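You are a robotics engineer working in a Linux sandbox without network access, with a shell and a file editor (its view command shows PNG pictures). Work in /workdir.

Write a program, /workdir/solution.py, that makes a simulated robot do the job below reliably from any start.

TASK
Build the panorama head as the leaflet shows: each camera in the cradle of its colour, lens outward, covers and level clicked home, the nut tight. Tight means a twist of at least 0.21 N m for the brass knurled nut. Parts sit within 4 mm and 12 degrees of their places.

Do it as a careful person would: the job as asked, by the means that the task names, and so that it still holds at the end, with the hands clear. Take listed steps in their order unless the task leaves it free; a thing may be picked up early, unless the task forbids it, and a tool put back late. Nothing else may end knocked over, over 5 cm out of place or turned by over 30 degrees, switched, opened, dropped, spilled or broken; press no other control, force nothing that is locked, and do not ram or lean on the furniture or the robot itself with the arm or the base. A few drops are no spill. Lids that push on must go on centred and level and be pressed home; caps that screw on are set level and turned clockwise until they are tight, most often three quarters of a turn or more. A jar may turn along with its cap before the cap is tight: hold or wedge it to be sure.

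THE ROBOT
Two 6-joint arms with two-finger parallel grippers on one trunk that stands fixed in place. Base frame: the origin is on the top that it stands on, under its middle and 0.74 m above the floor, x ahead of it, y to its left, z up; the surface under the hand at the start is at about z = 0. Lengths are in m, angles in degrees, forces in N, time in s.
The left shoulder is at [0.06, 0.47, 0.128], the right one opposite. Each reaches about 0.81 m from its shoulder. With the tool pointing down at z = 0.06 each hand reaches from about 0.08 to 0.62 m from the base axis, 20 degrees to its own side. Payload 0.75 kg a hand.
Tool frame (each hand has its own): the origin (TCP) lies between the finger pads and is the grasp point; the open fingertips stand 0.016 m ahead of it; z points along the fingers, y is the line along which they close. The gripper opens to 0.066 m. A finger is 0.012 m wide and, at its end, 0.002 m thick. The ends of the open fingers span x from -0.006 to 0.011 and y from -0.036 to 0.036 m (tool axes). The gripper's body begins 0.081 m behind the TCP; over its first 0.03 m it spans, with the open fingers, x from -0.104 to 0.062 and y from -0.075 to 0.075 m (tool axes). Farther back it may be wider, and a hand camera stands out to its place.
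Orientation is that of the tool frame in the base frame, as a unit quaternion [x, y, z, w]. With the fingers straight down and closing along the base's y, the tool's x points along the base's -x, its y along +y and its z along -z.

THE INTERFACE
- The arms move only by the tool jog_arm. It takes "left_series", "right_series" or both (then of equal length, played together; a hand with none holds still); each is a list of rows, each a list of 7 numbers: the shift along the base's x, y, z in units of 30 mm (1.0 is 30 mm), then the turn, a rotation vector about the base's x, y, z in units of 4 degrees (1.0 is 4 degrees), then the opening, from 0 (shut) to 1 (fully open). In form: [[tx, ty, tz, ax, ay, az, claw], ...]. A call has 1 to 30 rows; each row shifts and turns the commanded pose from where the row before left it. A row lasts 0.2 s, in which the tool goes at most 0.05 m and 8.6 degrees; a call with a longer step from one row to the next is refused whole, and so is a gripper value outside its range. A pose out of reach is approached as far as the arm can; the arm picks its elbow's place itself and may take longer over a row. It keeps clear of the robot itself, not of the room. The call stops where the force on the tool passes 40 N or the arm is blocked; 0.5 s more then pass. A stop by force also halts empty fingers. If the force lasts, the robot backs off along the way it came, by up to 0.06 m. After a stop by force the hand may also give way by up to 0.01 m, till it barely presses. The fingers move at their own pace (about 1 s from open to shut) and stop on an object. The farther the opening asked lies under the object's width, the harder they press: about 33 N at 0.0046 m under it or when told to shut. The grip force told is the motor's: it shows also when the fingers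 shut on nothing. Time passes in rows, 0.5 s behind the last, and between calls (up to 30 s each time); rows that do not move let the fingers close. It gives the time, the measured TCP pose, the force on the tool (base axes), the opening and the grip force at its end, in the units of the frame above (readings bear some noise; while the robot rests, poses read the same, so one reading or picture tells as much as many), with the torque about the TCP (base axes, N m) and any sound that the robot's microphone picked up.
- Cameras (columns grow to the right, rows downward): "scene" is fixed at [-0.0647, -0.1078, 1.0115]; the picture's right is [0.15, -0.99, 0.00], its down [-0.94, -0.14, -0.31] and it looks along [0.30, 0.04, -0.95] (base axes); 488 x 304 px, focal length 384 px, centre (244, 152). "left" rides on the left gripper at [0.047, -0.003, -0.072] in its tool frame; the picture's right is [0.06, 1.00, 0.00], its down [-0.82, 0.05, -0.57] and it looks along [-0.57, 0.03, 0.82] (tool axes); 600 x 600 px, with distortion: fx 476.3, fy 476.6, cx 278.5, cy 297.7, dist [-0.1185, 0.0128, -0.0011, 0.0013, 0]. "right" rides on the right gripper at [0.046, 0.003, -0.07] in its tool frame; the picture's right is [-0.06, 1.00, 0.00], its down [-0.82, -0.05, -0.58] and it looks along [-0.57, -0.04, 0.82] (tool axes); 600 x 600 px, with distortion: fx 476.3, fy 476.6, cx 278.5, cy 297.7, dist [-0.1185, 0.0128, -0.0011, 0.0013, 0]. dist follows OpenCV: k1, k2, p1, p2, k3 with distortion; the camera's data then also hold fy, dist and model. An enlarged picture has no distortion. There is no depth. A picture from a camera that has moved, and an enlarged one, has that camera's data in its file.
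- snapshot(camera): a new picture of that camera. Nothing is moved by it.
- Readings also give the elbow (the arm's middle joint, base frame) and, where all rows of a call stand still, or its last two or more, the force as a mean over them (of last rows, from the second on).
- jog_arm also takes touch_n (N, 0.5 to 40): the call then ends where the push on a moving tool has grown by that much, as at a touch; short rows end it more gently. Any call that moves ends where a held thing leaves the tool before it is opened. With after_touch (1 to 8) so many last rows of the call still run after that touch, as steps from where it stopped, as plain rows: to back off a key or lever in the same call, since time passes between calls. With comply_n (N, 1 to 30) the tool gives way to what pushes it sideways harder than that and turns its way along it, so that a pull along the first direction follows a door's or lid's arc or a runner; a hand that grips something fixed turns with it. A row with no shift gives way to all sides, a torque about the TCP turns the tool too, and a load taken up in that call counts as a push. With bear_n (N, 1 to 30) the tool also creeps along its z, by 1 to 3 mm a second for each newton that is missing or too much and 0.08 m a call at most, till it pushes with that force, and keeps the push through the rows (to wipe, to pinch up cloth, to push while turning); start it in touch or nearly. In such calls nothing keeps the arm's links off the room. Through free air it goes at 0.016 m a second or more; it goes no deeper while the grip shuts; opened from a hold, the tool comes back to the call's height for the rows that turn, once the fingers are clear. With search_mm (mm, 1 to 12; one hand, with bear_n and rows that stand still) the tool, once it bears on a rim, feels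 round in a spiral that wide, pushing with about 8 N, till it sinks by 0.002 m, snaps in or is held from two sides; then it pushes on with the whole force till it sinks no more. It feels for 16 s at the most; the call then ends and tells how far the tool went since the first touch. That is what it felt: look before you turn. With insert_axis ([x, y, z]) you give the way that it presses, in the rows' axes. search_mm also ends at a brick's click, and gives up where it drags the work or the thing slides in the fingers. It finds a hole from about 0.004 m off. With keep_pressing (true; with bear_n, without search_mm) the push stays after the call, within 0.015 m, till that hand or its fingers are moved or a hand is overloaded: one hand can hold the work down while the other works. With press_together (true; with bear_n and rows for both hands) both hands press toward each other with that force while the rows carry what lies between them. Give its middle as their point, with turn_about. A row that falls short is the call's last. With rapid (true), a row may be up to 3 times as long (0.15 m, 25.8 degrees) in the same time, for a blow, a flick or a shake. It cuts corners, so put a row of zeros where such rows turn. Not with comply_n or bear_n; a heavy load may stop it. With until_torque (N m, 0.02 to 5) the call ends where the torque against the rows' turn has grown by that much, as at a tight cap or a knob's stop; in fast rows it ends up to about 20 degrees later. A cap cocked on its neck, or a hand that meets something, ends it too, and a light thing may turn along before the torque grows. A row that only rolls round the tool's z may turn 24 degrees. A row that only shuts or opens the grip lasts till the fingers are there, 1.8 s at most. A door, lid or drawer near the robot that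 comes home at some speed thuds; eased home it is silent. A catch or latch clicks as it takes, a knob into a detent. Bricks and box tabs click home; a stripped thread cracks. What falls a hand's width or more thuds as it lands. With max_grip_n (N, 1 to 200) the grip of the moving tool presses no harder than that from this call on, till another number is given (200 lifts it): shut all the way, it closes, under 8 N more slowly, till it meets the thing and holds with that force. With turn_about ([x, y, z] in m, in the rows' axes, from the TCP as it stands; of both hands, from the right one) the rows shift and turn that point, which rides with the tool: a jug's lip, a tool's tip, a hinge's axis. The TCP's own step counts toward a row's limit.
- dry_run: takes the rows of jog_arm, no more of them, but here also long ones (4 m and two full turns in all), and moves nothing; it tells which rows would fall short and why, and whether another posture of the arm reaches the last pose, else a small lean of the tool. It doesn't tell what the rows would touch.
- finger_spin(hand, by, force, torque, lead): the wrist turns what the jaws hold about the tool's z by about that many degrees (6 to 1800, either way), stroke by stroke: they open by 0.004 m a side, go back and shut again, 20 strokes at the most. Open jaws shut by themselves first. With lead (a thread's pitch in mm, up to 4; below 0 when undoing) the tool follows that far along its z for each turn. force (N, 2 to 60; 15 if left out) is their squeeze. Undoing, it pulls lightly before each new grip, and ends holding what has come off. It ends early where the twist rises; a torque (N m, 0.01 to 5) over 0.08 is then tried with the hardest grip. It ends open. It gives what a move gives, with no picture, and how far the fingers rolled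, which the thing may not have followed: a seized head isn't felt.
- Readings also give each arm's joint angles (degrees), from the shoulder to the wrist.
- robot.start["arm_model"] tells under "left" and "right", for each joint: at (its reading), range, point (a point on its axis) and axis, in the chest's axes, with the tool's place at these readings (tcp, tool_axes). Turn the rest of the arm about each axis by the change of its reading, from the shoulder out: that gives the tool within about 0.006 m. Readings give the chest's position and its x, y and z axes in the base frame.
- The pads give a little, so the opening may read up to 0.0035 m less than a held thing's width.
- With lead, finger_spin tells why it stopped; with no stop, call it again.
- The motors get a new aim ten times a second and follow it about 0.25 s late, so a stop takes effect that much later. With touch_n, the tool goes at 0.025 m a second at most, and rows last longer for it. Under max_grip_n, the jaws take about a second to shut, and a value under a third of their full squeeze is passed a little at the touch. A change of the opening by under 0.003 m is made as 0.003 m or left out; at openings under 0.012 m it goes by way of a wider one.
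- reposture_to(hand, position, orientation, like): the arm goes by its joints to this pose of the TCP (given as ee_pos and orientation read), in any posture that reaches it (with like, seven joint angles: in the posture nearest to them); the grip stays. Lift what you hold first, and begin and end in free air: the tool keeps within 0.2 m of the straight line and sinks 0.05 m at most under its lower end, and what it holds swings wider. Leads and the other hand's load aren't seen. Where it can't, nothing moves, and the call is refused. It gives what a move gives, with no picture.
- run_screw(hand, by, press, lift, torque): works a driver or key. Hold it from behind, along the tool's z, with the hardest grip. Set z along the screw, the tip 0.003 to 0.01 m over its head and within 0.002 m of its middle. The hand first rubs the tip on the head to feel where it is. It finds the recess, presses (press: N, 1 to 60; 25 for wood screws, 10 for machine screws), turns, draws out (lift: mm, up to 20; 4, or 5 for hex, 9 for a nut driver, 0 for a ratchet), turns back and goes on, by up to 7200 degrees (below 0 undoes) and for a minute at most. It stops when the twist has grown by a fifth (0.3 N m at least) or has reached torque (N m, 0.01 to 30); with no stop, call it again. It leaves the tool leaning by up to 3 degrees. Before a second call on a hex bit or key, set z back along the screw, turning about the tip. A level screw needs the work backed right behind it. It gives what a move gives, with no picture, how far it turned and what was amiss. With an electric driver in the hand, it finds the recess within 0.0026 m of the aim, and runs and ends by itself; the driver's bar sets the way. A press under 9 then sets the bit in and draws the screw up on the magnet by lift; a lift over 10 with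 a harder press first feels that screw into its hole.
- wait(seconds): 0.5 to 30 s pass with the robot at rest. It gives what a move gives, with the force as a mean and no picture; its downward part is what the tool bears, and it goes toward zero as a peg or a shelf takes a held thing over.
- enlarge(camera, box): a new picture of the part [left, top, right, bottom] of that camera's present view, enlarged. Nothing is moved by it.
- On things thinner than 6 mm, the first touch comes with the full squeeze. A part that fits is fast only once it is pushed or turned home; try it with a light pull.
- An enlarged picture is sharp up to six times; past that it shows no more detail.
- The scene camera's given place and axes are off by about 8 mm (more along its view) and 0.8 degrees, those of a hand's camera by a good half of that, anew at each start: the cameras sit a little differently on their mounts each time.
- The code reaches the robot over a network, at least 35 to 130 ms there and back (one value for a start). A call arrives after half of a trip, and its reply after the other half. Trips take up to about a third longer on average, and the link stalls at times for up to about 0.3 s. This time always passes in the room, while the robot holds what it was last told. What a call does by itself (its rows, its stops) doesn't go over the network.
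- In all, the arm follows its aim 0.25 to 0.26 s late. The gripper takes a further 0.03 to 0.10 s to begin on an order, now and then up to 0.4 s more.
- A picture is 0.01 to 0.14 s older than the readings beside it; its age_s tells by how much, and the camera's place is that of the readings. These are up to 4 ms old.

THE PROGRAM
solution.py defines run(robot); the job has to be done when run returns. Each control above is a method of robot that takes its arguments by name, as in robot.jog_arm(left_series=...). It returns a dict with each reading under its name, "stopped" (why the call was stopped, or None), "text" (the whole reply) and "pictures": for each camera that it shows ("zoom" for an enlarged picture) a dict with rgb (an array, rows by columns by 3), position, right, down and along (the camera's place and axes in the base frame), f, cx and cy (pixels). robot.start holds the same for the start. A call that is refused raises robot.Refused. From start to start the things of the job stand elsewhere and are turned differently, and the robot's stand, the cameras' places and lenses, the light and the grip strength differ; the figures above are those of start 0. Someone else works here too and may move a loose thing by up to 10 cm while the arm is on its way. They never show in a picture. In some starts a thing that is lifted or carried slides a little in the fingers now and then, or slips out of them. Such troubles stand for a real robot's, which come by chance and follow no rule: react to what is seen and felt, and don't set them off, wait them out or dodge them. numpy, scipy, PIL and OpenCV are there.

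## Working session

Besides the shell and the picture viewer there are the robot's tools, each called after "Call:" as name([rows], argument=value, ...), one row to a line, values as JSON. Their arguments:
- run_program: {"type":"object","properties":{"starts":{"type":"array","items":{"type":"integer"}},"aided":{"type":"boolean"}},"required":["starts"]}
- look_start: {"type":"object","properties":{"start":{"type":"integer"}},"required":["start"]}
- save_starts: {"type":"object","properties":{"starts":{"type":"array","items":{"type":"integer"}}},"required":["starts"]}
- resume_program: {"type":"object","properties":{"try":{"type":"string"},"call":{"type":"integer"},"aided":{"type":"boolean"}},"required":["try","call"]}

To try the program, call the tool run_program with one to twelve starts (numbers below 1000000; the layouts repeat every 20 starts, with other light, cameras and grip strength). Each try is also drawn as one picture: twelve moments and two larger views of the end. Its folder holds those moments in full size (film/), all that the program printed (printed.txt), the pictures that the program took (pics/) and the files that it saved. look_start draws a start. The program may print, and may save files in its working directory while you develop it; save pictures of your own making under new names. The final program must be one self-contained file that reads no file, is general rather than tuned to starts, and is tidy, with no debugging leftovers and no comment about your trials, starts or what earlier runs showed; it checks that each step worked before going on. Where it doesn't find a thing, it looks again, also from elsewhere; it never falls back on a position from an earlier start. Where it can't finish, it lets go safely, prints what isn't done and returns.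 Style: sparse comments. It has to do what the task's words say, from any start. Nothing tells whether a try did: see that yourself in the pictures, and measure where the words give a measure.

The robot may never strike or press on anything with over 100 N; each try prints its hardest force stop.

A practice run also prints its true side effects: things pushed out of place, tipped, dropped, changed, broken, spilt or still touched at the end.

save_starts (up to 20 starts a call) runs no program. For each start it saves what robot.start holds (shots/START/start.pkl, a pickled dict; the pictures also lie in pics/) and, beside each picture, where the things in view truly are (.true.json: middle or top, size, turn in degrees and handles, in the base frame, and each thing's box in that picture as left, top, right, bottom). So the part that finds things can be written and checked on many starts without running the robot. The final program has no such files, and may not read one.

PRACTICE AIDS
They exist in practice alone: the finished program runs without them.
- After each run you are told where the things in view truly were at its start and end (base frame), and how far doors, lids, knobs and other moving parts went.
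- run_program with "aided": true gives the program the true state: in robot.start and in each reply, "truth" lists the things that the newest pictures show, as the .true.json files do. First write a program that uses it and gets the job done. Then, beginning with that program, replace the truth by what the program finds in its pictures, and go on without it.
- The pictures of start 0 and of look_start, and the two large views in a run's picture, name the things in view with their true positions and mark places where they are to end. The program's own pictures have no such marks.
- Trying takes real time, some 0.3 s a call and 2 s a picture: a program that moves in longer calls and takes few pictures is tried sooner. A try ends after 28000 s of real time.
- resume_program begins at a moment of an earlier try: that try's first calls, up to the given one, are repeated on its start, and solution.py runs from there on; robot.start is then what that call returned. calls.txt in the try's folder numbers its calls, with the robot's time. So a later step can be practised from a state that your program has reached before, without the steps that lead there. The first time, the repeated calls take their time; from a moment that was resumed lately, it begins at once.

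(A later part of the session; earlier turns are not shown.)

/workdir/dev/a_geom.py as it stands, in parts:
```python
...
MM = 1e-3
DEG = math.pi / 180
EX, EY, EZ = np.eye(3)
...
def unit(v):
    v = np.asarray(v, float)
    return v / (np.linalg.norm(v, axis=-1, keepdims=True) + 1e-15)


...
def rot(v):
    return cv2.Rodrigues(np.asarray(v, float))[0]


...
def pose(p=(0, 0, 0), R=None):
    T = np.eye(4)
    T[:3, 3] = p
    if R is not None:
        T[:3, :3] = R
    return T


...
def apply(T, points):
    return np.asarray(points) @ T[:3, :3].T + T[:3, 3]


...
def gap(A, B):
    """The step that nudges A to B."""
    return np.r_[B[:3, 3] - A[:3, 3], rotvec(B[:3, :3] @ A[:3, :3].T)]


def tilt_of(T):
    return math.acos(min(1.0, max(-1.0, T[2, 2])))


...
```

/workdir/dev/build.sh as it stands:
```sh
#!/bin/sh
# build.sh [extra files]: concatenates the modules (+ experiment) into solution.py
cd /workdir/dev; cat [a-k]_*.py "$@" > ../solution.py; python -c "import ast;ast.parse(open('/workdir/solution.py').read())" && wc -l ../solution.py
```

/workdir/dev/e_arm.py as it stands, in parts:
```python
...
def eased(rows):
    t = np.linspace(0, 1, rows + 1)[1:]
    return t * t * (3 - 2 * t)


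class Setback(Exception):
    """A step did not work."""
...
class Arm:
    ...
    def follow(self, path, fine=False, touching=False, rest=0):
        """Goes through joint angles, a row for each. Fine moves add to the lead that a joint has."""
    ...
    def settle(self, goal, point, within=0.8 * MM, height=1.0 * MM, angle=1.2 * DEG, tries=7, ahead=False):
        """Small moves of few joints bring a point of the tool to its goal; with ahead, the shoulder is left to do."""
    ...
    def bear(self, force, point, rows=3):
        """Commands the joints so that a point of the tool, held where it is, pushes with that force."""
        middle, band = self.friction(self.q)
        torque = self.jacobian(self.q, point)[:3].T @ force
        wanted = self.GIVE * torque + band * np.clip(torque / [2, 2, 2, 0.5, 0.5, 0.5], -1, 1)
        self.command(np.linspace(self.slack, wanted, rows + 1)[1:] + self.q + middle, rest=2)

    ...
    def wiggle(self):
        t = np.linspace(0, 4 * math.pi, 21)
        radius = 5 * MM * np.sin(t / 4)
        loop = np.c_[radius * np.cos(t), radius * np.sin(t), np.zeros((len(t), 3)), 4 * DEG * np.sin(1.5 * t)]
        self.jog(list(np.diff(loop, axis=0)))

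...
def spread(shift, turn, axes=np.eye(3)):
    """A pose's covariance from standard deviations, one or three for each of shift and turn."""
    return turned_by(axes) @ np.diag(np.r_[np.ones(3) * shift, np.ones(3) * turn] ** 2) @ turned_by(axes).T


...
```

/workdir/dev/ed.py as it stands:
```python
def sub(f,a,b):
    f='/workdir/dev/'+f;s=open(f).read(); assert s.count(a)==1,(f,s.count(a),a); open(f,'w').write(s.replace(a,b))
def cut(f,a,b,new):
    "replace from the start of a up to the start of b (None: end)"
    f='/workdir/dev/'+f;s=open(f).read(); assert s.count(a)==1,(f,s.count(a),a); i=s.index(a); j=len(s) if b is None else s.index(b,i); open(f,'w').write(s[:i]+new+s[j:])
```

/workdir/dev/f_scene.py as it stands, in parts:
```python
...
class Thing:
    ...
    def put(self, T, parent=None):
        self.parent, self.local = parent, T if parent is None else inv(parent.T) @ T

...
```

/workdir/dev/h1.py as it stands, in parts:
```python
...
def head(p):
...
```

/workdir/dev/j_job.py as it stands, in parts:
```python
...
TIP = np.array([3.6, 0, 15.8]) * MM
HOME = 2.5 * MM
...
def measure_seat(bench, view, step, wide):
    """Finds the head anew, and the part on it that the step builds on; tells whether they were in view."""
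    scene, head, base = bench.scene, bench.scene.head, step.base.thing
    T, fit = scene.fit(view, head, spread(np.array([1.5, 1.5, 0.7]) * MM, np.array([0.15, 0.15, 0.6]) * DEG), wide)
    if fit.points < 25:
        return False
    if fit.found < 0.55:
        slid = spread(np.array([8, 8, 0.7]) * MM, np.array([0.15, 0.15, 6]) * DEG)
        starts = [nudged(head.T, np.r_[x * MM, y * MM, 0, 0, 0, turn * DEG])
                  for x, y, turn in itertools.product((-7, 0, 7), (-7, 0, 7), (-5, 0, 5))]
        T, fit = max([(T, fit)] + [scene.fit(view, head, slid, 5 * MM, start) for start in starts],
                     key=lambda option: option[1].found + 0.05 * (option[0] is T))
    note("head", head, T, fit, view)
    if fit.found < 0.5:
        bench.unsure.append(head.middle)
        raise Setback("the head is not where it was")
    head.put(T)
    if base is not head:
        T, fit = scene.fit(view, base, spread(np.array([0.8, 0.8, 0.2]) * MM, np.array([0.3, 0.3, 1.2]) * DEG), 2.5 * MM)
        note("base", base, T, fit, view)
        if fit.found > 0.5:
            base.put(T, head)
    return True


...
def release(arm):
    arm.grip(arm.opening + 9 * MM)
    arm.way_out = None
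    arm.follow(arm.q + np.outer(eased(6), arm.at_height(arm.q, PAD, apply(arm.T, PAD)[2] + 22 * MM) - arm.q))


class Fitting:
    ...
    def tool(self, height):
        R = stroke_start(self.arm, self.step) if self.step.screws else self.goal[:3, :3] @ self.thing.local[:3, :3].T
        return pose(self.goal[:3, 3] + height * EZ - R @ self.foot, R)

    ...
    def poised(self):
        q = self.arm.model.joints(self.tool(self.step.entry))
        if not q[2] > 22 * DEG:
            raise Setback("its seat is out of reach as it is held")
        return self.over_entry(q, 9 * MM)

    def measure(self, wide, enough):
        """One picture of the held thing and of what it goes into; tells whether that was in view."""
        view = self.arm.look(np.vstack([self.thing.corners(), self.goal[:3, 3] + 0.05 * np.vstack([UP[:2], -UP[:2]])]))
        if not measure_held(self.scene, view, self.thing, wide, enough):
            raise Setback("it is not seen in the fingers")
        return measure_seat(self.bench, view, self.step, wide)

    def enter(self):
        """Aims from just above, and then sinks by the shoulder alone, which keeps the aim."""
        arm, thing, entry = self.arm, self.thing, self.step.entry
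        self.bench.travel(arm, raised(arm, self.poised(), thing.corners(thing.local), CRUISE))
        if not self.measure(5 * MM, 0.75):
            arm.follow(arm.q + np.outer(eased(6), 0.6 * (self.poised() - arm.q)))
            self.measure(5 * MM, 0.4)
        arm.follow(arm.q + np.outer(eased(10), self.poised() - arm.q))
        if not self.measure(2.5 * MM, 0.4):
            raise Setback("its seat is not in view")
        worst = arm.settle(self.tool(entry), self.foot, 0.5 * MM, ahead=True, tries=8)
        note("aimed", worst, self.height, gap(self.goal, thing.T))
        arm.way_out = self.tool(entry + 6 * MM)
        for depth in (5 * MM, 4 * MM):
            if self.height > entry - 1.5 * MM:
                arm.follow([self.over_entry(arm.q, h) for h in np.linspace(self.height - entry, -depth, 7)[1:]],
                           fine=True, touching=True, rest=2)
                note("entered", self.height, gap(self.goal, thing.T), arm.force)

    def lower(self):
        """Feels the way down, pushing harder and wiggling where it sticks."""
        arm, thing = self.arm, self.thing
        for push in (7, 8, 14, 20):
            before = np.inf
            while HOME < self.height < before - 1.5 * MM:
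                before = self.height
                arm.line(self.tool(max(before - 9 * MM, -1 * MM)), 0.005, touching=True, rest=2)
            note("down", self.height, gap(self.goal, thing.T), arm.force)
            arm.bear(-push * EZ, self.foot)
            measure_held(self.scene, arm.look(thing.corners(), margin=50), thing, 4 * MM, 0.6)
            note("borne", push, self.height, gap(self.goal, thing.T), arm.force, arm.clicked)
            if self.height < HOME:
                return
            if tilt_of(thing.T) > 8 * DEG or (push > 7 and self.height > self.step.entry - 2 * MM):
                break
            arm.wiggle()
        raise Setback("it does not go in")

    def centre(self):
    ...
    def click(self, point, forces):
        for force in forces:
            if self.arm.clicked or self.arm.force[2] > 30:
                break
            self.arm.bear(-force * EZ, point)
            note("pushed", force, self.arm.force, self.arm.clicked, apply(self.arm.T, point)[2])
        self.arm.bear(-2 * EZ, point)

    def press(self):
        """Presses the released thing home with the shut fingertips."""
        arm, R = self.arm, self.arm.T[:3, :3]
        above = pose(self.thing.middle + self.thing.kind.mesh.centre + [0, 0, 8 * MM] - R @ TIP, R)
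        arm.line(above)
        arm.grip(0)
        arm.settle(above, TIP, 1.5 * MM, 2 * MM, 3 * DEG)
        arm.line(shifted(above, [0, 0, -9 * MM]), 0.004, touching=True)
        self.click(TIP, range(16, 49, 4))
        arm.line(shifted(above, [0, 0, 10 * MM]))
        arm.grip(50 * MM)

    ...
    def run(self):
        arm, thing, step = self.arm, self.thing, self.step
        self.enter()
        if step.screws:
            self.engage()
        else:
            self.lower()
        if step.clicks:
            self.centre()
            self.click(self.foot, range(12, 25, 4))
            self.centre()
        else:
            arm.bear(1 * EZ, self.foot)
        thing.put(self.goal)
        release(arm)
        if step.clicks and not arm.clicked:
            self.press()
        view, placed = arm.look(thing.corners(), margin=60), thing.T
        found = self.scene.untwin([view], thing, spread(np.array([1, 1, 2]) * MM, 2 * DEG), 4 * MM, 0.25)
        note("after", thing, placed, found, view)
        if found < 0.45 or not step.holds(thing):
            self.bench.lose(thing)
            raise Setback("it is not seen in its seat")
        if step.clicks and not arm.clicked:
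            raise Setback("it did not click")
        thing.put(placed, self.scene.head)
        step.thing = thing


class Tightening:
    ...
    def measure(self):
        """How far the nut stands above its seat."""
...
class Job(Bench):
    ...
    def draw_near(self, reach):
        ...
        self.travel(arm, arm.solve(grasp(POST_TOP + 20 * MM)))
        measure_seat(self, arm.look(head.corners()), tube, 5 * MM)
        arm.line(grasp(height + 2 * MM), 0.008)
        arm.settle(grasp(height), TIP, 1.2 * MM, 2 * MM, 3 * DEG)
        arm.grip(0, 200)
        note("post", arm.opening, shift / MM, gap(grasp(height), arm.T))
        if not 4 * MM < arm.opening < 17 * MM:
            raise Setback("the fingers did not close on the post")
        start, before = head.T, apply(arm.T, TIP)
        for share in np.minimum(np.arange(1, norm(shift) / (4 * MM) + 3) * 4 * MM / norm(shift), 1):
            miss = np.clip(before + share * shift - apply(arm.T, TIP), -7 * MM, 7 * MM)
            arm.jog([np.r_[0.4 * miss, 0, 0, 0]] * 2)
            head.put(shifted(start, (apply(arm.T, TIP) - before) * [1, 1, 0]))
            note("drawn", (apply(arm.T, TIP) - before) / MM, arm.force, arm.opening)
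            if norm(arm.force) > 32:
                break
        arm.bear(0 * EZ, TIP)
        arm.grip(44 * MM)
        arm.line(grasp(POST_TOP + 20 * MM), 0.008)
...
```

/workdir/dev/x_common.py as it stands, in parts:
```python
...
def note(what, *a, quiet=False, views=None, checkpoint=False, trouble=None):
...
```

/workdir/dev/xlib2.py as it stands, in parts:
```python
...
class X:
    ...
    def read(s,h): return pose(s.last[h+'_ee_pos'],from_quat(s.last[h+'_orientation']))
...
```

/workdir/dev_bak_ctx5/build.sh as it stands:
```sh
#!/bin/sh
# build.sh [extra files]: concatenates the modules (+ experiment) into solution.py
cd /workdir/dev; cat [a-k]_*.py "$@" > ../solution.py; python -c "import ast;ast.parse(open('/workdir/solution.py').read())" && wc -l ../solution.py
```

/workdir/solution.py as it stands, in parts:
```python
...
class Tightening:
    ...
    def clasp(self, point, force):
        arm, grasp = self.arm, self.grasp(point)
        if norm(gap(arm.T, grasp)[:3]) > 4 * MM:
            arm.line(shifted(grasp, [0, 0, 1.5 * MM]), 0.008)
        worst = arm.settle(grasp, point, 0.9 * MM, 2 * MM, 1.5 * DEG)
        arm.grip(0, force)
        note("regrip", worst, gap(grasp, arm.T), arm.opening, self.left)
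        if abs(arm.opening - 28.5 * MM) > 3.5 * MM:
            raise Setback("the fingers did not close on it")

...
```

```bash
cd /workdir/dev && cat > _a.py <<'E'
from ed import *
sub('j_job.py','''        start, before = head.T, apply(arm.T, TIP)
''','''        start, before = head.T, apply(arm.T, TIP)
        arm.bear(11 * unit(shift), TIP)
''')
sub('j_job.py','''        note("base", base, T, fit, view)
''','''        if fit.found < 0.5:  # it may lean in its seat
            starts = [base.T @ pose(R=rot(5 * DEG * axis)) for axis in (EX, EY, -EX, -EY)]
            T, fit = max([(T, fit)] + [scene.fit(view, base, spread(0.8 * MM, 2.5 * DEG), 3.5 * MM, start) for start in starts],
                         key=lambda option: option[1].found * (option[0] is T or option[1].found > 0.65))
        note("base", base, T, fit, view)
''')
cut('j_job.py','''        if not self.measure(5 * MM, 0.75):
''','''        arm.way_out = self.tool(entry + 6 * MM)
''','''        if not (seen := self.measure(5 * MM, 0.75)):
            arm.follow(arm.q + np.outer(eased(6), 0.6 * (self.poised() - arm.q)))
            seen = self.measure(5 * MM, 0.4)
        arm.follow(arm.q + np.outer(eased(10), self.poised() - arm.q))
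        if not (self.measure(2.5 * MM, 0.4) or seen):
            raise Setback("its seat is not in view")
        if arm.settle(self.tool(entry), self.foot, 0.5 * MM, ahead=True, tries=8) > 2.5:
            arm.settle(self.tool(entry), self.foot, 0.8 * MM, angle=2 * DEG, ahead=True, tries=5)
        note("aimed", 0.0, self.height, gap(self.goal, thing.T))
''')
sub('j_job.py','''        """Feels the way down, pushing harder and wiggling where it sticks."""
''','''        """Feels the way down, pushing harder and wiggling where it sticks. The fingers may bar the last bit."""
''')
sub('j_job.py','''            arm.wiggle()
        raise Setback("it does not go in")
''','''            if push < 20:
                arm.wiggle()
        if self.height > min(5.5 * MM, self.step.entry - 3 * MM) or tilt_of(thing.T) > 5 * DEG:
            raise Setback("it does not go in")
''')
sub('j_job.py','''    def press(self):
''','''    def press(self, forces):
''')
sub('j_job.py','''        self.click(TIP, range(16, 49, 4))
''','''        self.click(TIP, forces)
''')
sub('j_job.py','''        thing.put(self.goal)
        release(arm)
        if step.clicks and not arm.clicked:
            self.press()
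''','''        short = self.height > HOME
        thing.put(self.goal)
        release(arm)
        if step.clicks and not arm.clicked:
            self.press(range(16, 49, 4))
        elif short and step.kind.name == "cell":
            self.press([12])
''')
E
python _a.py && sh build.sh x_common.py && grep -n "def fit" -A22 f_scene.py | head -60
```

```text
2683 ../solution.py
232:    def fit(self, view, thing, doubt, wide=4 * MM, start=None):
233-        """Fits a thing, and what is mounted on it, to a picture. Returns its pose in the room and the fit."""
234-        mounted = [other for other in self.things if other.parent is thing]
235-        members = [(thing.kind.mesh, np.eye(4))] + [(other.kind.mesh, other.local) for other in mounted]
236-        eye, middle = inv(view.at), apply(thing.T if start is None else start, thing.kind.mesh.centre)
237-        frame = turned_by(eye)
238-        scale = view.f / max(0.05, apply(eye, middle)[2])
239-        last = max(3.0, 0.8 * MM * scale * bool(mounted))
240-        reaches = [max(last, min(48.0, wide * scale))]
241-        while reaches[-1] > last + 1:
242-            reaches.append(max(last, reaches[-1] / 2))
243-        fit = fit_pose(view, members, eye @ thing.T, frame @ np.linalg.inv(doubt) @ frame.T,
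244-                       self.bodies(view, mounted + [thing], (middle, thing.kind.mesh.radius + wide)), reaches + [last],
245-                       600 if thing.kind.mesh.radius > 0.08 else 220, None if start is None else eye @ start)
246-        T = view.at @ fit.T
247-        if thing.kind.round:
248-            T = T @ pose(R=rz(-rotvec(inv(thing.T) @ T)[2]))
249-        return T, fit
250-
251-    def fuse(self, views, thing, doubt, wide):
252-        """Fits a thing to several pictures in turn; returns the share of its outline that they show."""
253-        for view in views:
254-            T, fit = self.fit(view, thing, doubt, wide)
```

```bash
cd /workdir/dev && cat > final.py <<'E'
import glob,re,ast,sys,builtins
src=''.join(open(f).read() for f in sorted(glob.glob('/workdir/dev/[a-k]_*.py')))
out=[l for l in src.split('\n') if not l.strip().startswith('note(')]
src='\n'.join(out)
src=src.replace('worst = arm.settle(grasp, point','arm.settle(grasp, point')
assert 'note(' not in src
tree=ast.parse(src);open('/workdir/solution.py','w').write(src)
print(len(out),'lines; long:',[i+1 for i,l in enumerate(out) if len(l)>130])
loads={n.id for n in ast.walk(tree) if isinstance(n,ast.Name) and isinstance(n.ctx,ast.Load)}|{n.attr for n in ast.walk(tree) if isinstance(n,ast.Attribute) and isinstance(n.ctx,ast.Load)}
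for n in ast.walk(tree):
    if isinstance(n,(ast.FunctionDef,ast.ClassDef)) and n.name not in loads and not n.name.startswith('__'): print('unused def',n.name)
    if isinstance(n,ast.Attribute) and isinstance(n.ctx,ast.Store) and n.attr not in loads: print('unused attr',n.attr,n.lineno)
    if isinstance(n,(ast.Import,ast.ImportFrom)):
        for a in n.names:
            if (a.asname or a.name).split('.')[0] not in loads: print('unused import',a.name)
    if isinstance(n,ast.FunctionDef):
        L={m.id for m in ast.walk(n) if isinstance(m,ast.Name) and isinstance(m.ctx,ast.Load)}
        for x in {m.id for m in ast.walk(n) if isinstance(m,ast.Name) and isinstance(m.ctx,ast.Store)}|{a.arg for a in n.args.args}:
            if x not in L and x not in('_','self'): print('unused local',n.name,x)
for n in tree.body:
    if isinstance(n,ast.Assign):
        for m in ast.walk(n):
            if isinstance(m,ast.Name) and isinstance(m.ctx,ast.Store) and m.id not in loads and m.id!='_': print('unused global',m.id)
E
python final.py; head -30 ../solution.py; sh build.sh x_common.py
```

```text
2572 lines; long: [1300, 1331, 1736, 1896]
unused attr sharp 209
unused global HOVER
"""Builds the panorama head with two arms, guided by the hand cameras."""
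import functools
import itertools
import math
from dataclasses import dataclass

import cv2
import numpy as np

MM = 1e-3
DEG = math.pi / 180
EX, EY, EZ = np.eye(3)


# ---------------------------------------------------------------- geometry

def unit(v):
    v = np.asarray(v, float)
    return v / (np.linalg.norm(v, axis=-1, keepdims=True) + 1e-15)


def norm(v):
    return float(np.linalg.norm(v))


def rot(v):
    return cv2.Rodrigues(np.asarray(v, float))[0]


def rotvec(R):
2683 ../solution.py
```

Call:
run_program(starts=[128,131,132,133,134,135,136,137,138,139,148,151], aided=true)

```text
start 128: the program ran to its end; ended at 1302 s after 702 calls; force stops 0; side effects: none; picture: runs/038_start128/film.png
truly, at the start (base frame, m): round steel head middle [0.411, -0.006, 0.052], turned 86.0 degrees; red mini camera middle [0.291, 0.262, 0.026], turned 127.0 degrees; yellow power cell middle [0.22, 0.162, 0.017], turned 119.0 degrees; green mini camera middle [0.39, 0.292, 0.026], turned 92.0 degrees; yellow power cell middle [0.448, 0.116, 0.017], turned 179.0 degrees; blue mini camera middle [0.471, 0.246, 0.026], turned 119.0 degrees; yellow power cell middle [0.397, 0.222, 0.021], turned -61.0 degrees; silver spacer tube middle [0.333, -0.155, 0.033], turned 12.0 degrees; orange three-armed clamp middle [0.453, -0.251, 0.013], turned 155.0 degrees; black cell cover middle [0.276, -0.169, 0.011], turned -90.0 degrees; black cell cover middle [0.143, -0.2, 0.007], turned -14.0 degrees; black cell cover middle [0.168, -0.303, 0.007], turned 137.0 degrees; brass knurled nut middle [0.317, -0.319, 0.012], turned 57.0 degrees; white bubble level middle [0.348, -0.249, 0.015], turned 43.0 degrees; green clamp parts tray middle [0.368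, -0.235, 0.005], turned -90.0 degrees; green camera tray middle [0.368, 0.235, 0.007], turned -90.0 degrees
truly, at the end (base frame, m): round steel head middle [0.342, -0.003, 0.052], turned 83.0 degrees; red mini camera middle [0.396, -0.01, 0.036], turned 83.0 degrees; green mini camera middle [0.321, 0.047, 0.036], turned -157.0 degrees; yellow power cell middle [0.311, -0.044, 0.05], turned -37.0 degrees; blue mini camera middle [0.309, -0.046, 0.036], turned -37.0 degrees; yellow power cell middle [0.393, -0.011, 0.05], turned -98.0 degrees; orange three-armed clamp middle [0.337, 0.008, 0.081], turned -157.0 degrees; black cell cover middle [0.393, -0.01, 0.065], turned -97.0 degrees; black cell cover middle [0.311, -0.044, 0.065], turned -37.0 degrees; black cell cover middle [0.322, 0.044, 0.065], turned 23.0 degrees; brass knurled nut middle [0.342, -0.003, 0.098], turned -179.0 degrees; white bubble level middle [0.382, 0.05, 0.025], turned -116.0 degrees; towel middle [0.351, 0.515, 0.029], its own corners [[0.446, 0.472, 0.005], [0.413, 0.564, 0.001], [0.267, 0.523, 0.001], [0.308, 0.459, 0.001]], 29% lying open; teal t-shirt middle [0.357, -0.556, 0.032], its own corners (two of the hem, then the upper outer ends) [[0.343, -0.471, 0.002], [0.361, -0.548, 0.001], [0.259, -0.604, 0.001], [0.431, -0.499, 0.001]], the middle of its top edge [0.329, -0.646, 0.002], 21% lying open; green clamp parts tray middle [0.368, -0.235, 0.005], turned -90.0 degrees; green camera tray middle [0.368, 0.235, 0.007], turned -90.0 degrees
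The panorama head is built.

start 131: the program ran to its end; ended at 1269 s after 689 calls; force stops 0; side effects: none; picture: runs/038_start131/film.png
truly, at the start (base frame, m): round steel head middle [0.409, 0.033, 0.052], turned -89.0 degrees; red mini camera middle [0.344, 0.233, 0.026], turned 102.0 degrees; yellow power cell middle [0.266, 0.311, 0.021], turned 107.0 degrees; green mini camera middle [0.381, 0.316, 0.026], turned -163.0 degrees; yellow power cell middle [0.483, 0.28, 0.021], turned -17.0 degrees; blue mini camera middle [0.486, 0.356, 0.026], turned 44.0 degrees; yellow power cell middle [0.273, 0.24, 0.021], turned -134.0 degrees; silver spacer tube middle [0.442, -0.272, 0.033], turned 103.0 degrees; orange three-armed clamp middle [0.434, -0.185, 0.013], turned -90.0 degrees; black cell cover middle [0.308, -0.311, 0.007], turned -178.0 degrees; black cell cover middle [0.165, -0.233, 0.007], turned -90.0 degrees; black cell cover middle [0.116, -0.164, 0.007], turned -97.0 degrees; brass knurled nut middle [0.327, -0.179, 0.012], turned -156.0 degrees; white bubble level middle [0.329, -0.112, 0.015], turned 119.0 degrees; green clamp parts tray middle [0.368, -0.185, 0.005], turned -90.0 degrees; green camera tray middle [0.384, 0.29, 0.007], turned -92.0 degrees
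truly, at the end (base frame, m): round steel head middle [0.363, 0.007, 0.052], turned -87.0 degrees; red mini camera middle [0.309, 0.004, 0.036], turned -87.0 degrees; yellow power cell middle [0.312, 0.005, 0.05], turned 93.0 degrees; green mini camera middle [0.392, -0.04, 0.036], turned 32.0 degrees; yellow power cell middle [0.39, -0.037, 0.05], turned 32.0 degrees; blue mini camera middle [0.388, 0.055, 0.036], turned 153.0 degrees; yellow power cell middle [0.387, 0.053, 0.05], turned 152.0 degrees; silver spacer tube middle [0.364, 0.007, 0.043], turned 171.0 degrees; orange three-armed clamp middle [0.352, 0.007, 0.081], turned -90.0 degrees; black cell cover middle [0.312, 0.004, 0.065], turned -88.0 degrees; black cell cover middle [0.391, -0.037, 0.065], turned -149.0 degrees; black cell cover middle [0.387, 0.053, 0.065], turned 152.0 degrees; brass knurled nut middle [0.363, 0.007, 0.098], turned -49.0 degrees; white bubble level middle [0.333, -0.052, 0.025], turned 159.0 degrees; teal t-shirt middle [0.357, -0.506, 0.032], its own corners (two of the hem, then the upper outer ends) [[0.343, -0.421, 0.002], [0.361, -0.498, 0.001], [0.259, -0.554, 0.001], [0.431, -0.449, 0.001]], the middle of its top edge [0.329, -0.596, 0.002], 21% lying open; towel middle [0.351, 0.565, 0.029], its own corners [[0.446, 0.522, 0.005], [0.413, 0.614, 0.001], [0.267, 0.573, 0.001], [0.308, 0.509, 0.001]], 29% lying open
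The panorama head is built.

start 132: the program ran to its end; ended at 1065 s after 570 calls; force stops 0; side effects: none; picture: runs/038_start132/film.png
truly, at the start (base frame, m): round steel head middle [0.327, -0.046, 0.052], turned -159.0 degrees; red mini camera middle [0.311, 0.236, 0.026], turned 93.0 degrees; yellow power cell middle [0.333, 0.172, 0.021], turned -165.0 degrees; green mini camera middle [0.393, 0.221, 0.026], turned 134.0 degrees; yellow power cell middle [0.335, 0.141, 0.021], turned -172.0 degrees; blue mini camera middle [0.449, 0.258, 0.026], turned -83.0 degrees; yellow power cell middle [0.269, 0.151, 0.021], turned -170.0 degrees; silver spacer tube middle [0.368, -0.231, 0.033], turned 70.0 degrees; orange three-armed clamp middle [0.455, -0.287, 0.013], turned -91.0 degrees; black cell cover middle [0.297, -0.22, 0.011], turned -91.0 degrees; black cell cover middle [0.21, -0.296, 0.007], turned -140.0 degrees; black cell cover middle [0.29, -0.284, 0.011], turned 108.0 degrees; brass knurled nut middle [0.407, -0.377, 0.012], turned -65.0 degrees; white bubble level middle [0.359, -0.286, 0.015], turned -91.0 degrees; green camera tray middle [0.373, 0.207, 0.007], turned -83.0 degrees; green clamp parts tray middle [0.389, -0.286, 0.005], turned -91.0 degrees
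truly, at the end (base frame, m): round steel head middle [0.327, -0.046, 0.052], turned -159.0 degrees; red mini camera middle [0.307, 0.005, 0.036], turned -159.0 degrees; yellow power cell middle [0.377, -0.056, 0.05], turned 81.0 degrees; green mini camera middle [0.291, -0.088, 0.036], turned -39.0 degrees; yellow power cell middle [0.307, 0.002, 0.05], turned 21.0 degrees; blue mini camera middle [0.38, -0.055, 0.036], turned 81.0 degrees; yellow power cell middle [0.293, -0.086, 0.05], turned -39.0 degrees; silver spacer tube middle [0.327, -0.046, 0.043], turned 95.0 degrees; orange three-armed clamp middle [0.319, -0.055, 0.081], turned -40.0 degrees; black cell cover middle [0.293, -0.086, 0.065], turned -39.0 degrees; black cell cover middle [0.308, 0.002, 0.065], turned -159.0 degrees; black cell cover middle [0.378, -0.055, 0.065], turned 80.0 degrees; brass knurled nut middle [0.327, -0.046, 0.098], turned -123.0 degrees; white bubble level middle [0.262, -0.035, 0.025], turned -61.0 degrees; towel middle [0.351, 0.465, 0.029], its own corners [[0.446, 0.422, 0.005], [0.413, 0.514, 0.001], [0.267, 0.473, 0.001], [0.308, 0.409, 0.001]], 29% lying open; teal t-shirt middle [0.357, -0.606, 0.032], its own corners (two of the hem, then the upper outer ends) [[0.343, -0.521, 0.002], [0.361, -0.598, 0.001], [0.259, -0.654, 0.001], [0.431, -0.549, 0.001]], the middle of its top edge [0.329, -0.696, 0.002], 21% lying open
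The panorama head is built.

start 133: the program ran to its end; ended at 1046 s after 570 calls; force stops 0; side effects: none; picture: runs/038_start133/film.png
truly, at the start (base frame, m): round steel head middle [0.367, -0.028, 0.052], turned -94.0 degrees; red mini camera middle [0.208, 0.224, 0.026], turned -136.0 degrees; yellow power cell middle [0.282, 0.279, 0.021], turned -81.0 degrees; green mini camera middle [0.315, 0.19, 0.026], turned -36.0 degrees; yellow power cell middle [0.464, 0.201, 0.017], turned -87.0 degrees; blue mini camera middle [0.39, 0.238, 0.026], turned -91.0 degrees; yellow power cell middle [0.39, 0.138, 0.023], turned -91.0 degrees; silver spacer tube middle [0.288, -0.219, 0.033], turned -90.0 degrees; orange three-armed clamp middle [0.384, -0.285, 0.013], turned -90.0 degrees; black cell cover middle [0.244, -0.205, 0.011], turned -96.0 degrees; black cell cover middle [0.135, -0.298, 0.007], turned 30.0 degrees; black cell cover middle [0.021, -0.291, 0.007], turned -53.0 degrees; brass knurled nut middle [0.288, -0.351, 0.012], turned -90.0 degrees; white bubble level middle [0.288, -0.285, 0.015], turned -90.0 degrees; green camera tray middle [0.308, 0.198, 0.007], turned -91.0 degrees; green clamp parts tray middle [0.318, -0.285, 0.005], turned -90.0 degrees
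truly, at the end (base frame, m): round steel head middle [0.367, -0.03, 0.052], turned -95.0 degrees; red mini camera middle [0.312, -0.026, 0.036], turned -95.0 degrees; yellow power cell middle [0.39, -0.078, 0.05], turned -153.0 degrees; green mini camera middle [0.391, -0.08, 0.036], turned 25.0 degrees; yellow power cell middle [0.397, 0.011, 0.05], turned -35.0 degrees; blue mini camera middle [0.399, 0.014, 0.036], turned 145.0 degrees; yellow power cell middle [0.316, -0.026, 0.05], turned -95.0 degrees; silver spacer tube middle [0.368, -0.03, 0.043], turned -55.0 degrees; orange three-armed clamp middle [0.373, -0.041, 0.081], turned 25.0 degrees; black cell cover middle [0.397, 0.011, 0.065], turned -35.0 degrees; black cell cover middle [0.39, -0.078, 0.065], turned 26.0 degrees; black cell cover middle [0.315, -0.026, 0.065], turned -95.0 degrees; brass knurled nut middle [0.367, -0.03, 0.098], turned 115.0 degrees; white bubble level middle [0.329, -0.084, 0.025], turned -67.0 degrees; towel middle [0.301, 0.465, 0.029], its own corners [[0.396, 0.422, 0.005], [0.363, 0.515, 0.001], [0.217, 0.473, 0.001], [0.258, 0.409, 0.001]], 29% lying open; green clamp parts tray middle [0.319, -0.286, 0.005], turned -90.0 degrees
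The panorama head is built.

start 134: the program ran to its end; ended at 1121 s after 603 calls; force stops 0; side effects: none; picture: runs/038_start134/film.png
truly, at the start (base frame, m): round steel head middle [0.368, -0.05, 0.052], turned -90.0 degrees; red mini camera middle [0.251, 0.258, 0.026], turned -124.0 degrees; yellow power cell middle [0.273, 0.174, 0.021], turned -154.0 degrees; green mini camera middle [0.371, 0.212, 0.026], turned 74.0 degrees; yellow power cell middle [0.388, 0.291, 0.021], turned 10.0 degrees; blue mini camera middle [0.462, 0.205, 0.026], turned 80.0 degrees; yellow power cell middle [0.329, 0.155, 0.021], turned 14.0 degrees; silver spacer tube middle [0.276, -0.225, 0.033], turned -62.0 degrees; orange three-armed clamp middle [0.434, -0.285, 0.013], turned -90.0 degrees; black cell cover middle [0.347, -0.278, 0.011], turned -64.0 degrees; black cell cover middle [0.259, -0.29, 0.011], turned 58.0 degrees; black cell cover middle [0.137, -0.285, 0.007], turned 149.0 degrees; brass knurled nut middle [0.338, -0.351, 0.012], turned -90.0 degrees; white bubble level middle [0.428, -0.428, 0.011], turned -180.0 degrees; green camera tray middle [0.358, 0.2, 0.007], turned -89.0 degrees; green clamp parts tray middle [0.368, -0.285, 0.005], turned -90.0 degrees
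truly, at the end (base frame, m): round steel head middle [0.368, -0.051, 0.052], turned -90.0 degrees; red mini camera middle [0.314, -0.05, 0.036], turned -90.0 degrees; yellow power cell middle [0.395, -0.007, 0.05], turned -31.0 degrees; green mini camera middle [0.394, -0.099, 0.036], turned 30.0 degrees; yellow power cell middle [0.316, -0.05, 0.05], turned -90.0 degrees; blue mini camera middle [0.396, -0.004, 0.036], turned 149.0 degrees; yellow power cell middle [0.393, -0.097, 0.05], turned -150.0 degrees; silver spacer tube middle [0.369, -0.051, 0.043], turned -143.0 degrees; orange three-armed clamp middle [0.356, -0.05, 0.081], turned -90.0 degrees; black cell cover middle [0.395, -0.007, 0.065], turned -30.0 degrees; black cell cover middle [0.317, -0.05, 0.065], turned 90.0 degrees; black cell cover middle [0.393, -0.096, 0.065], turned -151.0 degrees; brass knurled nut middle [0.368, -0.051, 0.098], turned 125.0 degrees; white bubble level middle [0.335, -0.108, 0.025], turned 113.0 degrees; towel middle [0.351, 0.465, 0.029], its own corners [[0.446, 0.422, 0.005], [0.413, 0.514, 0.001], [0.267, 0.473, 0.001], [0.308, 0.409, 0.001]], 29% lying open; green clamp parts tray middle [0.368, -0.285, 0.005], turned -90.0 degrees
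The panorama head is built.

start 135: the program ran to its end; ended at 1084 s after 610 calls; force stops 0; side effects: none; picture: runs/038_start135/film.png
truly, at the start (base frame, m): round steel head middle [0.318, 0.05, 0.052], turned -90.0 degrees; red mini camera middle [0.219, 0.302, 0.026], turned 136.0 degrees; yellow power cell middle [0.287, 0.265, 0.021], turned 60.0 degrees; green mini camera middle [0.319, 0.327, 0.026], turned -90.0 degrees; yellow power cell middle [0.437, 0.167, 0.017], turned 148.0 degrees; blue mini camera middle [0.42, 0.292, 0.026], turned 174.0 degrees; yellow power cell middle [0.378, 0.201, 0.021], turned 106.0 degrees; silver spacer tube middle [0.313, -0.122, 0.033], turned -94.0 degrees; orange three-armed clamp middle [0.404, -0.194, 0.013], turned -94.0 degrees; black cell cover middle [0.251, -0.118, 0.011], turned -94.0 degrees; black cell cover middle [0.13, -0.19, 0.007], turned -17.0 degrees; black cell cover middle [0.152, -0.252, 0.007], turned -4.0 degrees; brass knurled nut middle [0.304, -0.253, 0.012], turned -94.0 degrees; white bubble level middle [0.319, -0.172, 0.015], turned -69.0 degrees; green clamp parts tray middle [0.338, -0.19, 0.005], turned -94.0 degrees; green camera tray middle [0.318, 0.285, 0.007], turned -90.0 degrees
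truly, at the end (base frame, m): round steel head middle [0.318, 0.05, 0.052], turned -90.0 degrees; red mini camera middle [0.263, 0.05, 0.036], turned -90.0 degrees; yellow power cell middle [0.344, 0.096, 0.05], turned -30.0 degrees; green mini camera middle [0.346, 0.003, 0.036], turned 30.0 degrees; yellow power cell middle [0.266, 0.05, 0.05], turned -90.0 degrees; blue mini camera middle [0.345, 0.099, 0.036], turned 150.0 degrees; yellow power cell middle [0.345, 0.006, 0.05], turned 27.0 degrees; silver spacer tube middle [0.318, 0.049, 0.043], turned -84.0 degrees; orange three-armed clamp middle [0.306, 0.05, 0.081], turned -89.0 degrees; black cell cover middle [0.344, 0.096, 0.065], turned -31.0 degrees; black cell cover middle [0.344, 0.006, 0.065], turned 30.0 degrees; black cell cover middle [0.266, 0.05, 0.065], turned 91.0 degrees; brass knurled nut middle [0.318, 0.05, 0.098], turned 44.0 degrees; teal t-shirt middle [0.308, -0.506, 0.032], its own corners (two of the hem, then the upper outer ends) [[0.293, -0.42, 0.002], [0.311, -0.498, 0.001], [0.209, -0.554, 0.001], [0.381, -0.449, 0.001]], the middle of its top edge [0.28, -0.596, 0.002], 21% lying open; towel middle [0.301, 0.565, 0.029], its own corners [[0.396, 0.522, 0.005], [0.362, 0.615, 0.001], [0.217, 0.573, 0.001], [0.258, 0.509, 0.001]], 29% lying open; green camera tray middle [0.318, 0.285, 0.007], turned -90.0 degrees
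The panorama head is built.

start 136: the program ran to its end; ended at 1030 s after 564 calls; force stops 0; side effects: none; picture: runs/038_start136/film.png
truly, at the start (base frame, m): round steel head middle [0.281, -0.039, 0.052], turned 178.0 degrees; red mini camera middle [0.239, 0.246, 0.026], turned -98.0 degrees; yellow power cell middle [0.252, 0.149, 0.021], turned 101.0 degrees; green mini camera middle [0.323, 0.252, 0.026], turned 44.0 degrees; yellow power cell middle [0.31, 0.182, 0.021], turned 9.0 degrees; blue mini camera middle [0.392, 0.188, 0.026], turned 91.0 degrees; yellow power cell middle [0.351, 0.142, 0.021], turned 172.0 degrees; silver spacer tube middle [0.288, -0.219, 0.033], turned -90.0 degrees; orange three-armed clamp middle [0.384, -0.285, 0.013], turned -90.0 degrees; black cell cover middle [0.239, -0.223, 0.011], turned 120.0 degrees; black cell cover middle [0.133, -0.252, 0.007], turned 79.0 degrees; black cell cover middle [0.161, -0.337, 0.007], turned -85.0 degrees; brass knurled nut middle [0.28, -0.311, 0.012], turned -91.0 degrees; white bubble level middle [0.356, -0.37, 0.015], turned 173.0 degrees; green clamp parts tray middle [0.318, -0.285, 0.005], turned -90.0 degrees; green camera tray middle [0.311, 0.193, 0.007], turned -98.0 degrees
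truly, at the end (base frame, m): round steel head middle [0.281, -0.039, 0.052], turned 178.0 degrees; red mini camera middle [0.283, 0.017, 0.036], turned 178.0 degrees; green mini camera middle [0.232, -0.065, 0.036], turned -62.0 degrees; yellow power cell middle [0.325, -0.067, 0.05], turned 58.0 degrees; blue mini camera middle [0.328, -0.068, 0.036], turned 58.0 degrees; yellow power cell middle [0.235, -0.063, 0.05], turned -61.0 degrees; silver spacer tube middle [0.281, -0.038, 0.043], turned -57.0 degrees; orange three-armed clamp middle [0.271, -0.045, 0.081], turned -61.0 degrees; black cell cover middle [0.325, -0.066, 0.065], turned 58.0 degrees; black cell cover middle [0.234, -0.064, 0.065], turned 118.0 degrees; black cell cover middle [0.283, 0.014, 0.065], turned -1.0 degrees; brass knurled nut middle [0.281, -0.039, 0.098], turned 20.0 degrees; white bubble level middle [0.225, -0.005, 0.025], turned -85.0 degrees; towel middle [0.301, 0.465, 0.029], its own corners [[0.396, 0.422, 0.005], [0.363, 0.514, 0.001], [0.217, 0.473, 0.001], [0.258, 0.409, 0.001]], 29% lying open; green clamp parts tray middle [0.318, -0.285, 0.005], turned -90.0 degrees; teal t-shirt middle [0.307, -0.606, 0.032], its own corners (two of the hem, then the upper outer ends) [[0.293, -0.521, 0.002], [0.311, -0.598, 0.001], [0.209, -0.654, 0.001], [0.381, -0.549, 0.001]], the middle of its top edge [0.279, -0.696, 0.002], 21% lying open
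The panorama head is built.

start 137: the program ran to its end; ended at 1215 s after 634 calls; force stops 0; side effects: none; picture: runs/038_start137/film.png
truly, at the start (base frame, m): round steel head middle [0.344, -0.009, 0.052], turned 173.0 degrees; red mini camera middle [0.287, 0.263, 0.026], turned -102.0 degrees; yellow power cell middle [0.258, 0.187, 0.021], turned 114.0 degrees; green mini camera middle [0.382, 0.297, 0.026], turned 114.0 degrees; yellow power cell middle [0.372, 0.177, 0.023], turned -90.0 degrees; blue mini camera middle [0.446, 0.26, 0.026], turned -70.0 degrees; yellow power cell middle [0.421, 0.352, 0.017], turned -5.0 degrees; silver spacer tube middle [0.333, -0.309, 0.033], turned 106.0 degrees; orange three-armed clamp middle [0.434, -0.235, 0.013], turned -90.0 degrees; black cell cover middle [0.313, -0.189, 0.011], turned 105.0 degrees; black cell cover middle [0.149, -0.21, 0.007], turned 64.0 degrees; black cell cover middle [0.15, -0.322, 0.007], turned 57.0 degrees; brass knurled nut middle [0.449, -0.351, 0.01], turned -135.0 degrees; white bubble level middle [0.484, -0.151, 0.015], turned -16.0 degrees; green camera tray middle [0.368, 0.235, 0.007], turned -90.0 degrees; green clamp parts tray middle [0.368, -0.235, 0.005], turned -90.0 degrees
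truly, at the end (base frame, m): round steel head middle [0.344, -0.01, 0.052], turned 172.0 degrees; red mini camera middle [0.35, 0.045, 0.036], turned 172.0 degrees; yellow power cell middle [0.35, 0.042, 0.05], turned -8.0 degrees; green mini camera middle [0.292, -0.03, 0.036], turned -68.0 degrees; yellow power cell middle [0.385, -0.041, 0.05], turned 52.0 degrees; blue mini camera middle [0.387, -0.043, 0.036], turned 52.0 degrees; yellow power cell middle [0.295, -0.028, 0.05], turned 114.0 degrees; silver spacer tube middle [0.343, -0.01, 0.043], turned 109.0 degrees; orange three-armed clamp middle [0.353, -0.017, 0.081], turned 52.0 degrees; black cell cover middle [0.295, -0.029, 0.065], turned 113.0 degrees; black cell cover middle [0.385, -0.041, 0.065], turned 52.0 degrees; black cell cover middle [0.35, 0.042, 0.065], turned -7.0 degrees; brass knurled nut middle [0.344, -0.01, 0.098], turned -21.0 degrees; white bubble level middle [0.292, 0.031, 0.025], turned 38.0 degrees; towel middle [0.351, 0.515, 0.029], its own corners [[0.446, 0.472, 0.005], [0.413, 0.565, 0.001], [0.267, 0.523, 0.001], [0.308, 0.459, 0.001]], 29% lying open; teal t-shirt middle [0.358, -0.556, 0.032], its own corners (two of the hem, then the upper outer ends) [[0.343, -0.47, 0.002], [0.361, -0.548, 0.001], [0.259, -0.604, 0.001], [0.431, -0.499, 0.001]], the middle of its top edge [0.33, -0.646, 0.002], 21% lying open
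The panorama head is built.

start 138: the program ran to its end; ended at 1139 s after 640 calls; force stops 0; side effects: none; picture: runs/038_start138/film.png
truly, at the start (base frame, m): round steel head middle [0.368, 0.0, 0.052], turned -90.0 degrees; red mini camera middle [0.27, 0.293, 0.026], turned -118.0 degrees; yellow power cell middle [0.305, 0.217, 0.021], turned -10.0 degrees; green mini camera middle [0.45, 0.287, 0.026], turned -82.0 degrees; yellow power cell middle [0.421, 0.202, 0.021], turned 20.0 degrees; blue mini camera middle [0.537, 0.132, 0.022], turned 88.0 degrees; yellow power cell middle [0.251, 0.174, 0.021], turned -137.0 degrees; silver spacer tube middle [0.338, -0.169, 0.033], turned -90.0 degrees; orange three-armed clamp middle [0.434, -0.235, 0.013], turned -90.0 degrees; black cell cover middle [0.324, -0.244, 0.011], turned 35.0 degrees; black cell cover middle [0.263, -0.308, 0.011], turned -173.0 degrees; black cell cover middle [0.21, -0.246, 0.007], turned -116.0 degrees; brass knurled nut middle [0.448, -0.118, 0.01], turned 71.0 degrees; white bubble level middle [0.408, -0.321, 0.015], turned 147.0 degrees; green camera tray middle [0.368, 0.235, 0.007], turned -90.0 degrees; green clamp parts tray middle [0.368, -0.235, 0.005], turned -90.0 degrees
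truly, at the end (base frame, m): round steel head middle [0.331, 0.005, 0.052], turned -96.0 degrees; red mini camera middle [0.277, 0.01, 0.036], turned -96.0 degrees; yellow power cell middle [0.353, -0.043, 0.05], turned 25.0 degrees; green mini camera middle [0.354, -0.046, 0.036], turned 24.0 degrees; yellow power cell middle [0.28, 0.01, 0.05], turned 84.0 degrees; blue mini camera middle [0.364, 0.049, 0.036], turned 145.0 degrees; yellow power cell middle [0.362, 0.048, 0.05], turned 144.0 degrees; silver spacer tube middle [0.33, 0.005, 0.043], turned -75.0 degrees; orange three-armed clamp middle [0.336, -0.006, 0.081], turned 24.0 degrees; black cell cover middle [0.352, -0.043, 0.065], turned 24.0 degrees; black cell cover middle [0.28, 0.01, 0.065], turned -97.0 degrees; black cell cover middle [0.362, 0.047, 0.065], turned -36.0 degrees; brass knurled nut middle [0.331, 0.005, 0.098], turned -169.0 degrees; white bubble level middle [0.293, -0.048, 0.025], turned -170.0 degrees; towel middle [0.351, 0.515, 0.029], its own corners [[0.446, 0.472, 0.005], [0.413, 0.564, 0.001], [0.267, 0.523, 0.001], [0.308, 0.459, 0.001]], 29% lying open; teal t-shirt middle [0.357, -0.556, 0.032], its own corners (two of the hem, then the upper outer ends) [[0.343, -0.471, 0.002], [0.361, -0.548, 0.001], [0.259, -0.604, 0.001], [0.431, -0.499, 0.001]], the middle of its top edge [0.329, -0.646, 0.002], 21% lying open
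The panorama head is built.

start 139: the program ran to its end; ended at 1146 s after 608 calls; force stops 0; side effects: none; picture: runs/038_start139/film.png
truly, at the start (base frame, m): round steel head middle [0.368, 0.05, 0.052], turned -90.0 degrees; red mini camera middle [0.269, 0.311, 0.026], turned -75.0 degrees; yellow power cell middle [0.229, 0.293, 0.021], turned 120.0 degrees; green mini camera middle [0.338, 0.325, 0.026], turned 67.0 degrees; yellow power cell middle [0.41, 0.368, 0.021], turned 17.0 degrees; blue mini camera middle [0.429, 0.314, 0.026], turned 68.0 degrees; yellow power cell middle [0.256, 0.222, 0.021], turned 67.0 degrees; silver spacer tube middle [0.517, -0.153, 0.029], turned -164.0 degrees; orange three-armed clamp middle [0.434, -0.185, 0.013], turned -90.0 degrees; black cell cover middle [0.517, -0.213, 0.007], turned -96.0 degrees; black cell cover middle [0.252, -0.139, 0.011], turned -76.0 degrees; black cell cover middle [0.212, -0.298, 0.007], turned 3.0 degrees; brass knurled nut middle [0.352, -0.302, 0.01], turned 40.0 degrees; white bubble level middle [0.414, -0.272, 0.015], turned 94.0 degrees; green clamp parts tray middle [0.368, -0.185, 0.005], turned -90.0 degrees; green camera tray middle [0.356, 0.29, 0.007], turned -75.0 degrees
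truly, at the end (base frame, m): round steel head middle [0.368, 0.05, 0.052], turned -90.0 degrees; red mini camera middle [0.313, 0.05, 0.036], turned -90.0 degrees; yellow power cell middle [0.316, 0.049, 0.05], turned 90.0 degrees; green mini camera middle [0.395, 0.002, 0.036], turned 30.0 degrees; yellow power cell middle [0.393, 0.004, 0.05], turned 29.0 degrees; blue mini camera middle [0.396, 0.097, 0.036], turned 150.0 degrees; yellow power cell middle [0.395, 0.095, 0.05], turned -30.0 degrees; silver spacer tube middle [0.367, 0.051, 0.043], turned -131.0 degrees; orange three-armed clamp middle [0.356, 0.051, 0.081], turned -92.0 degrees; black cell cover middle [0.395, 0.095, 0.065], turned -31.0 degrees; black cell cover middle [0.316, 0.05, 0.065], turned 90.0 degrees; black cell cover middle [0.393, 0.004, 0.065], turned -150.0 degrees; brass knurled nut middle [0.368, 0.05, 0.098], turned -144.0 degrees; white bubble level middle [0.335, -0.007, 0.025], turned 108.0 degrees; teal t-shirt middle [0.358, -0.506, 0.032], its own corners (two of the hem, then the upper outer ends) [[0.343, -0.42, 0.002], [0.361, -0.498, 0.001], [0.259, -0.554, 0.001], [0.431, -0.449, 0.001]], the middle of its top edge [0.33, -0.596, 0.002], 21% lying open; towel middle [0.351, 0.565, 0.029], its own corners [[0.446, 0.522, 0.005], [0.412, 0.615, 0.001], [0.267, 0.573, 0.001], [0.308, 0.509, 0.001]], 29% lying open
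The panorama head is built.

start 148: the program ran to its end; ended at 1168 s after 654 calls; force stops 0; side effects: none; picture: runs/038_start148/film.png
truly, at the start (base frame, m): round steel head middle [0.411, -0.006, 0.052], turned 86.0 degrees; red mini camera middle [0.291, 0.262, 0.026], turned 127.0 degrees; yellow power cell middle [0.22, 0.162, 0.017], turned 119.0 degrees; green mini camera middle [0.39, 0.292, 0.026], turned 92.0 degrees; yellow power cell middle [0.448, 0.116, 0.017], turned 179.0 degrees; blue mini camera middle [0.47, 0.247, 0.026], turned 119.0 degrees; yellow power cell middle [0.397, 0.222, 0.021], turned -61.0 degrees; silver spacer tube middle [0.333, -0.155, 0.033], turned 12.0 degrees; orange three-armed clamp middle [0.453, -0.251, 0.013], turned 155.0 degrees; black cell cover middle [0.276, -0.169, 0.011], turned -90.0 degrees; black cell cover middle [0.143, -0.2, 0.007], turned -14.0 degrees; black cell cover middle [0.168, -0.302, 0.007], turned 137.0 degrees; brass knurled nut middle [0.317, -0.319, 0.012], turned 57.0 degrees; white bubble level middle [0.348, -0.249, 0.015], turned 43.0 degrees; green clamp parts tray middle [0.368, -0.235, 0.005], turned -90.0 degrees; green camera tray middle [0.368, 0.235, 0.007], turned -90.0 degrees
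truly, at the end (base frame, m): round steel head middle [0.364, -0.018, 0.052], turned 76.0 degrees; red mini camera middle [0.418, -0.031, 0.036], turned 76.0 degrees; yellow power cell middle [0.327, -0.056, 0.05], turned 136.0 degrees; green mini camera middle [0.35, 0.036, 0.036], turned -164.0 degrees; yellow power cell middle [0.351, 0.033, 0.05], turned -164.0 degrees; blue mini camera middle [0.326, -0.058, 0.036], turned -44.0 degrees; yellow power cell middle [0.416, -0.03, 0.05], turned 76.0 degrees; silver spacer tube middle [0.365, -0.018, 0.043], turned 10.0 degrees; orange three-armed clamp middle [0.361, -0.006, 0.081], turned -164.0 degrees; black cell cover middle [0.415, -0.03, 0.065], turned -103.0 degrees; black cell cover middle [0.328, -0.056, 0.065], turned -44.0 degrees; black cell cover middle [0.35, 0.033, 0.065], turned 16.0 degrees; brass knurled nut middle [0.364, -0.018, 0.098], turned 167.0 degrees; white bubble level middle [0.41, 0.03, 0.025], turned 114.0 degrees; towel middle [0.351, 0.515, 0.029], its own corners [[0.446, 0.472, 0.005], [0.413, 0.565, 0.001], [0.267, 0.523, 0.001], [0.308, 0.459, 0.001]], 29% lying open; teal t-shirt middle [0.358, -0.556, 0.032], its own corners (two of the hem, then the upper outer ends) [[0.343, -0.47, 0.002], [0.361, -0.548, 0.001], [0.259, -0.604, 0.001], [0.431, -0.499, 0.001]], the middle of its top edge [0.33, -0.646, 0.002], 21% lying open
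The panorama head is built.

start 151: the program ran to its end; ended at 1039 s after 567 calls; force stops 0; side effects: none; picture: runs/038_start151/film.png
truly, at the start (base frame, m): round steel head middle [0.409, 0.033, 0.052], turned -89.0 degrees; red mini camera middle [0.344, 0.234, 0.026], turned 102.0 degrees; yellow power cell middle [0.266, 0.311, 0.021], turned 107.0 degrees; green mini camera middle [0.381, 0.316, 0.026], turned -162.0 degrees; yellow power cell middle [0.483, 0.28, 0.021], turned -17.0 degrees; blue mini camera middle [0.486, 0.356, 0.026], turned 44.0 degrees; yellow power cell middle [0.273, 0.24, 0.021], turned -134.0 degrees; silver spacer tube middle [0.442, -0.272, 0.033], turned 103.0 degrees; orange three-armed clamp middle [0.434, -0.185, 0.013], turned -90.0 degrees; black cell cover middle [0.308, -0.311, 0.007], turned -178.0 degrees; black cell cover middle [0.165, -0.233, 0.007], turned -90.0 degrees; black cell cover middle [0.116, -0.164, 0.007], turned -97.0 degrees; brass knurled nut middle [0.327, -0.179, 0.012], turned -156.0 degrees; white bubble level middle [0.329, -0.112, 0.015], turned 119.0 degrees; green clamp parts tray middle [0.368, -0.185, 0.005], turned -90.0 degrees; green camera tray middle [0.384, 0.29, 0.007], turned -92.0 degrees
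truly, at the end (base frame, m): round steel head middle [0.363, 0.02, 0.052], turned -79.0 degrees; red mini camera middle [0.309, 0.01, 0.036], turned -80.0 degrees; yellow power cell middle [0.38, 0.07, 0.05], turned -20.0 degrees; green mini camera middle [0.399, -0.021, 0.036], turned 40.0 degrees; yellow power cell middle [0.312, 0.011, 0.05], turned 99.0 degrees; blue mini camera middle [0.381, 0.072, 0.036], turned 160.0 degrees; yellow power cell middle [0.397, -0.019, 0.05], turned -139.0 degrees; silver spacer tube middle [0.363, 0.021, 0.043], turned 126.0 degrees; orange three-armed clamp middle [0.351, 0.018, 0.081], turned -81.0 degrees; black cell cover middle [0.312, 0.01, 0.065], turned 101.0 degrees; black cell cover middle [0.397, -0.019, 0.065], turned -140.0 degrees; black cell cover middle [0.38, 0.069, 0.065], turned -20.0 degrees; brass knurled nut middle [0.363, 0.02, 0.098], turned -26.0 degrees; white bubble level middle [0.341, -0.042, 0.025], turned 173.0 degrees; teal t-shirt middle [0.358, -0.506, 0.032], its own corners (two of the hem, then the upper outer ends) [[0.343, -0.42, 0.002], [0.361, -0.498, 0.001], [0.259, -0.554, 0.001], [0.431, -0.449, 0.001]], the middle of its top edge [0.33, -0.596, 0.002], 21% lying open; towel middle [0.351, 0.565, 0.029], its own corners [[0.446, 0.522, 0.005], [0.412, 0.615, 0.001], [0.267, 0.573, 0.001], [0.308, 0.509, 0.001]], 29% lying open
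The panorama head is built.
```

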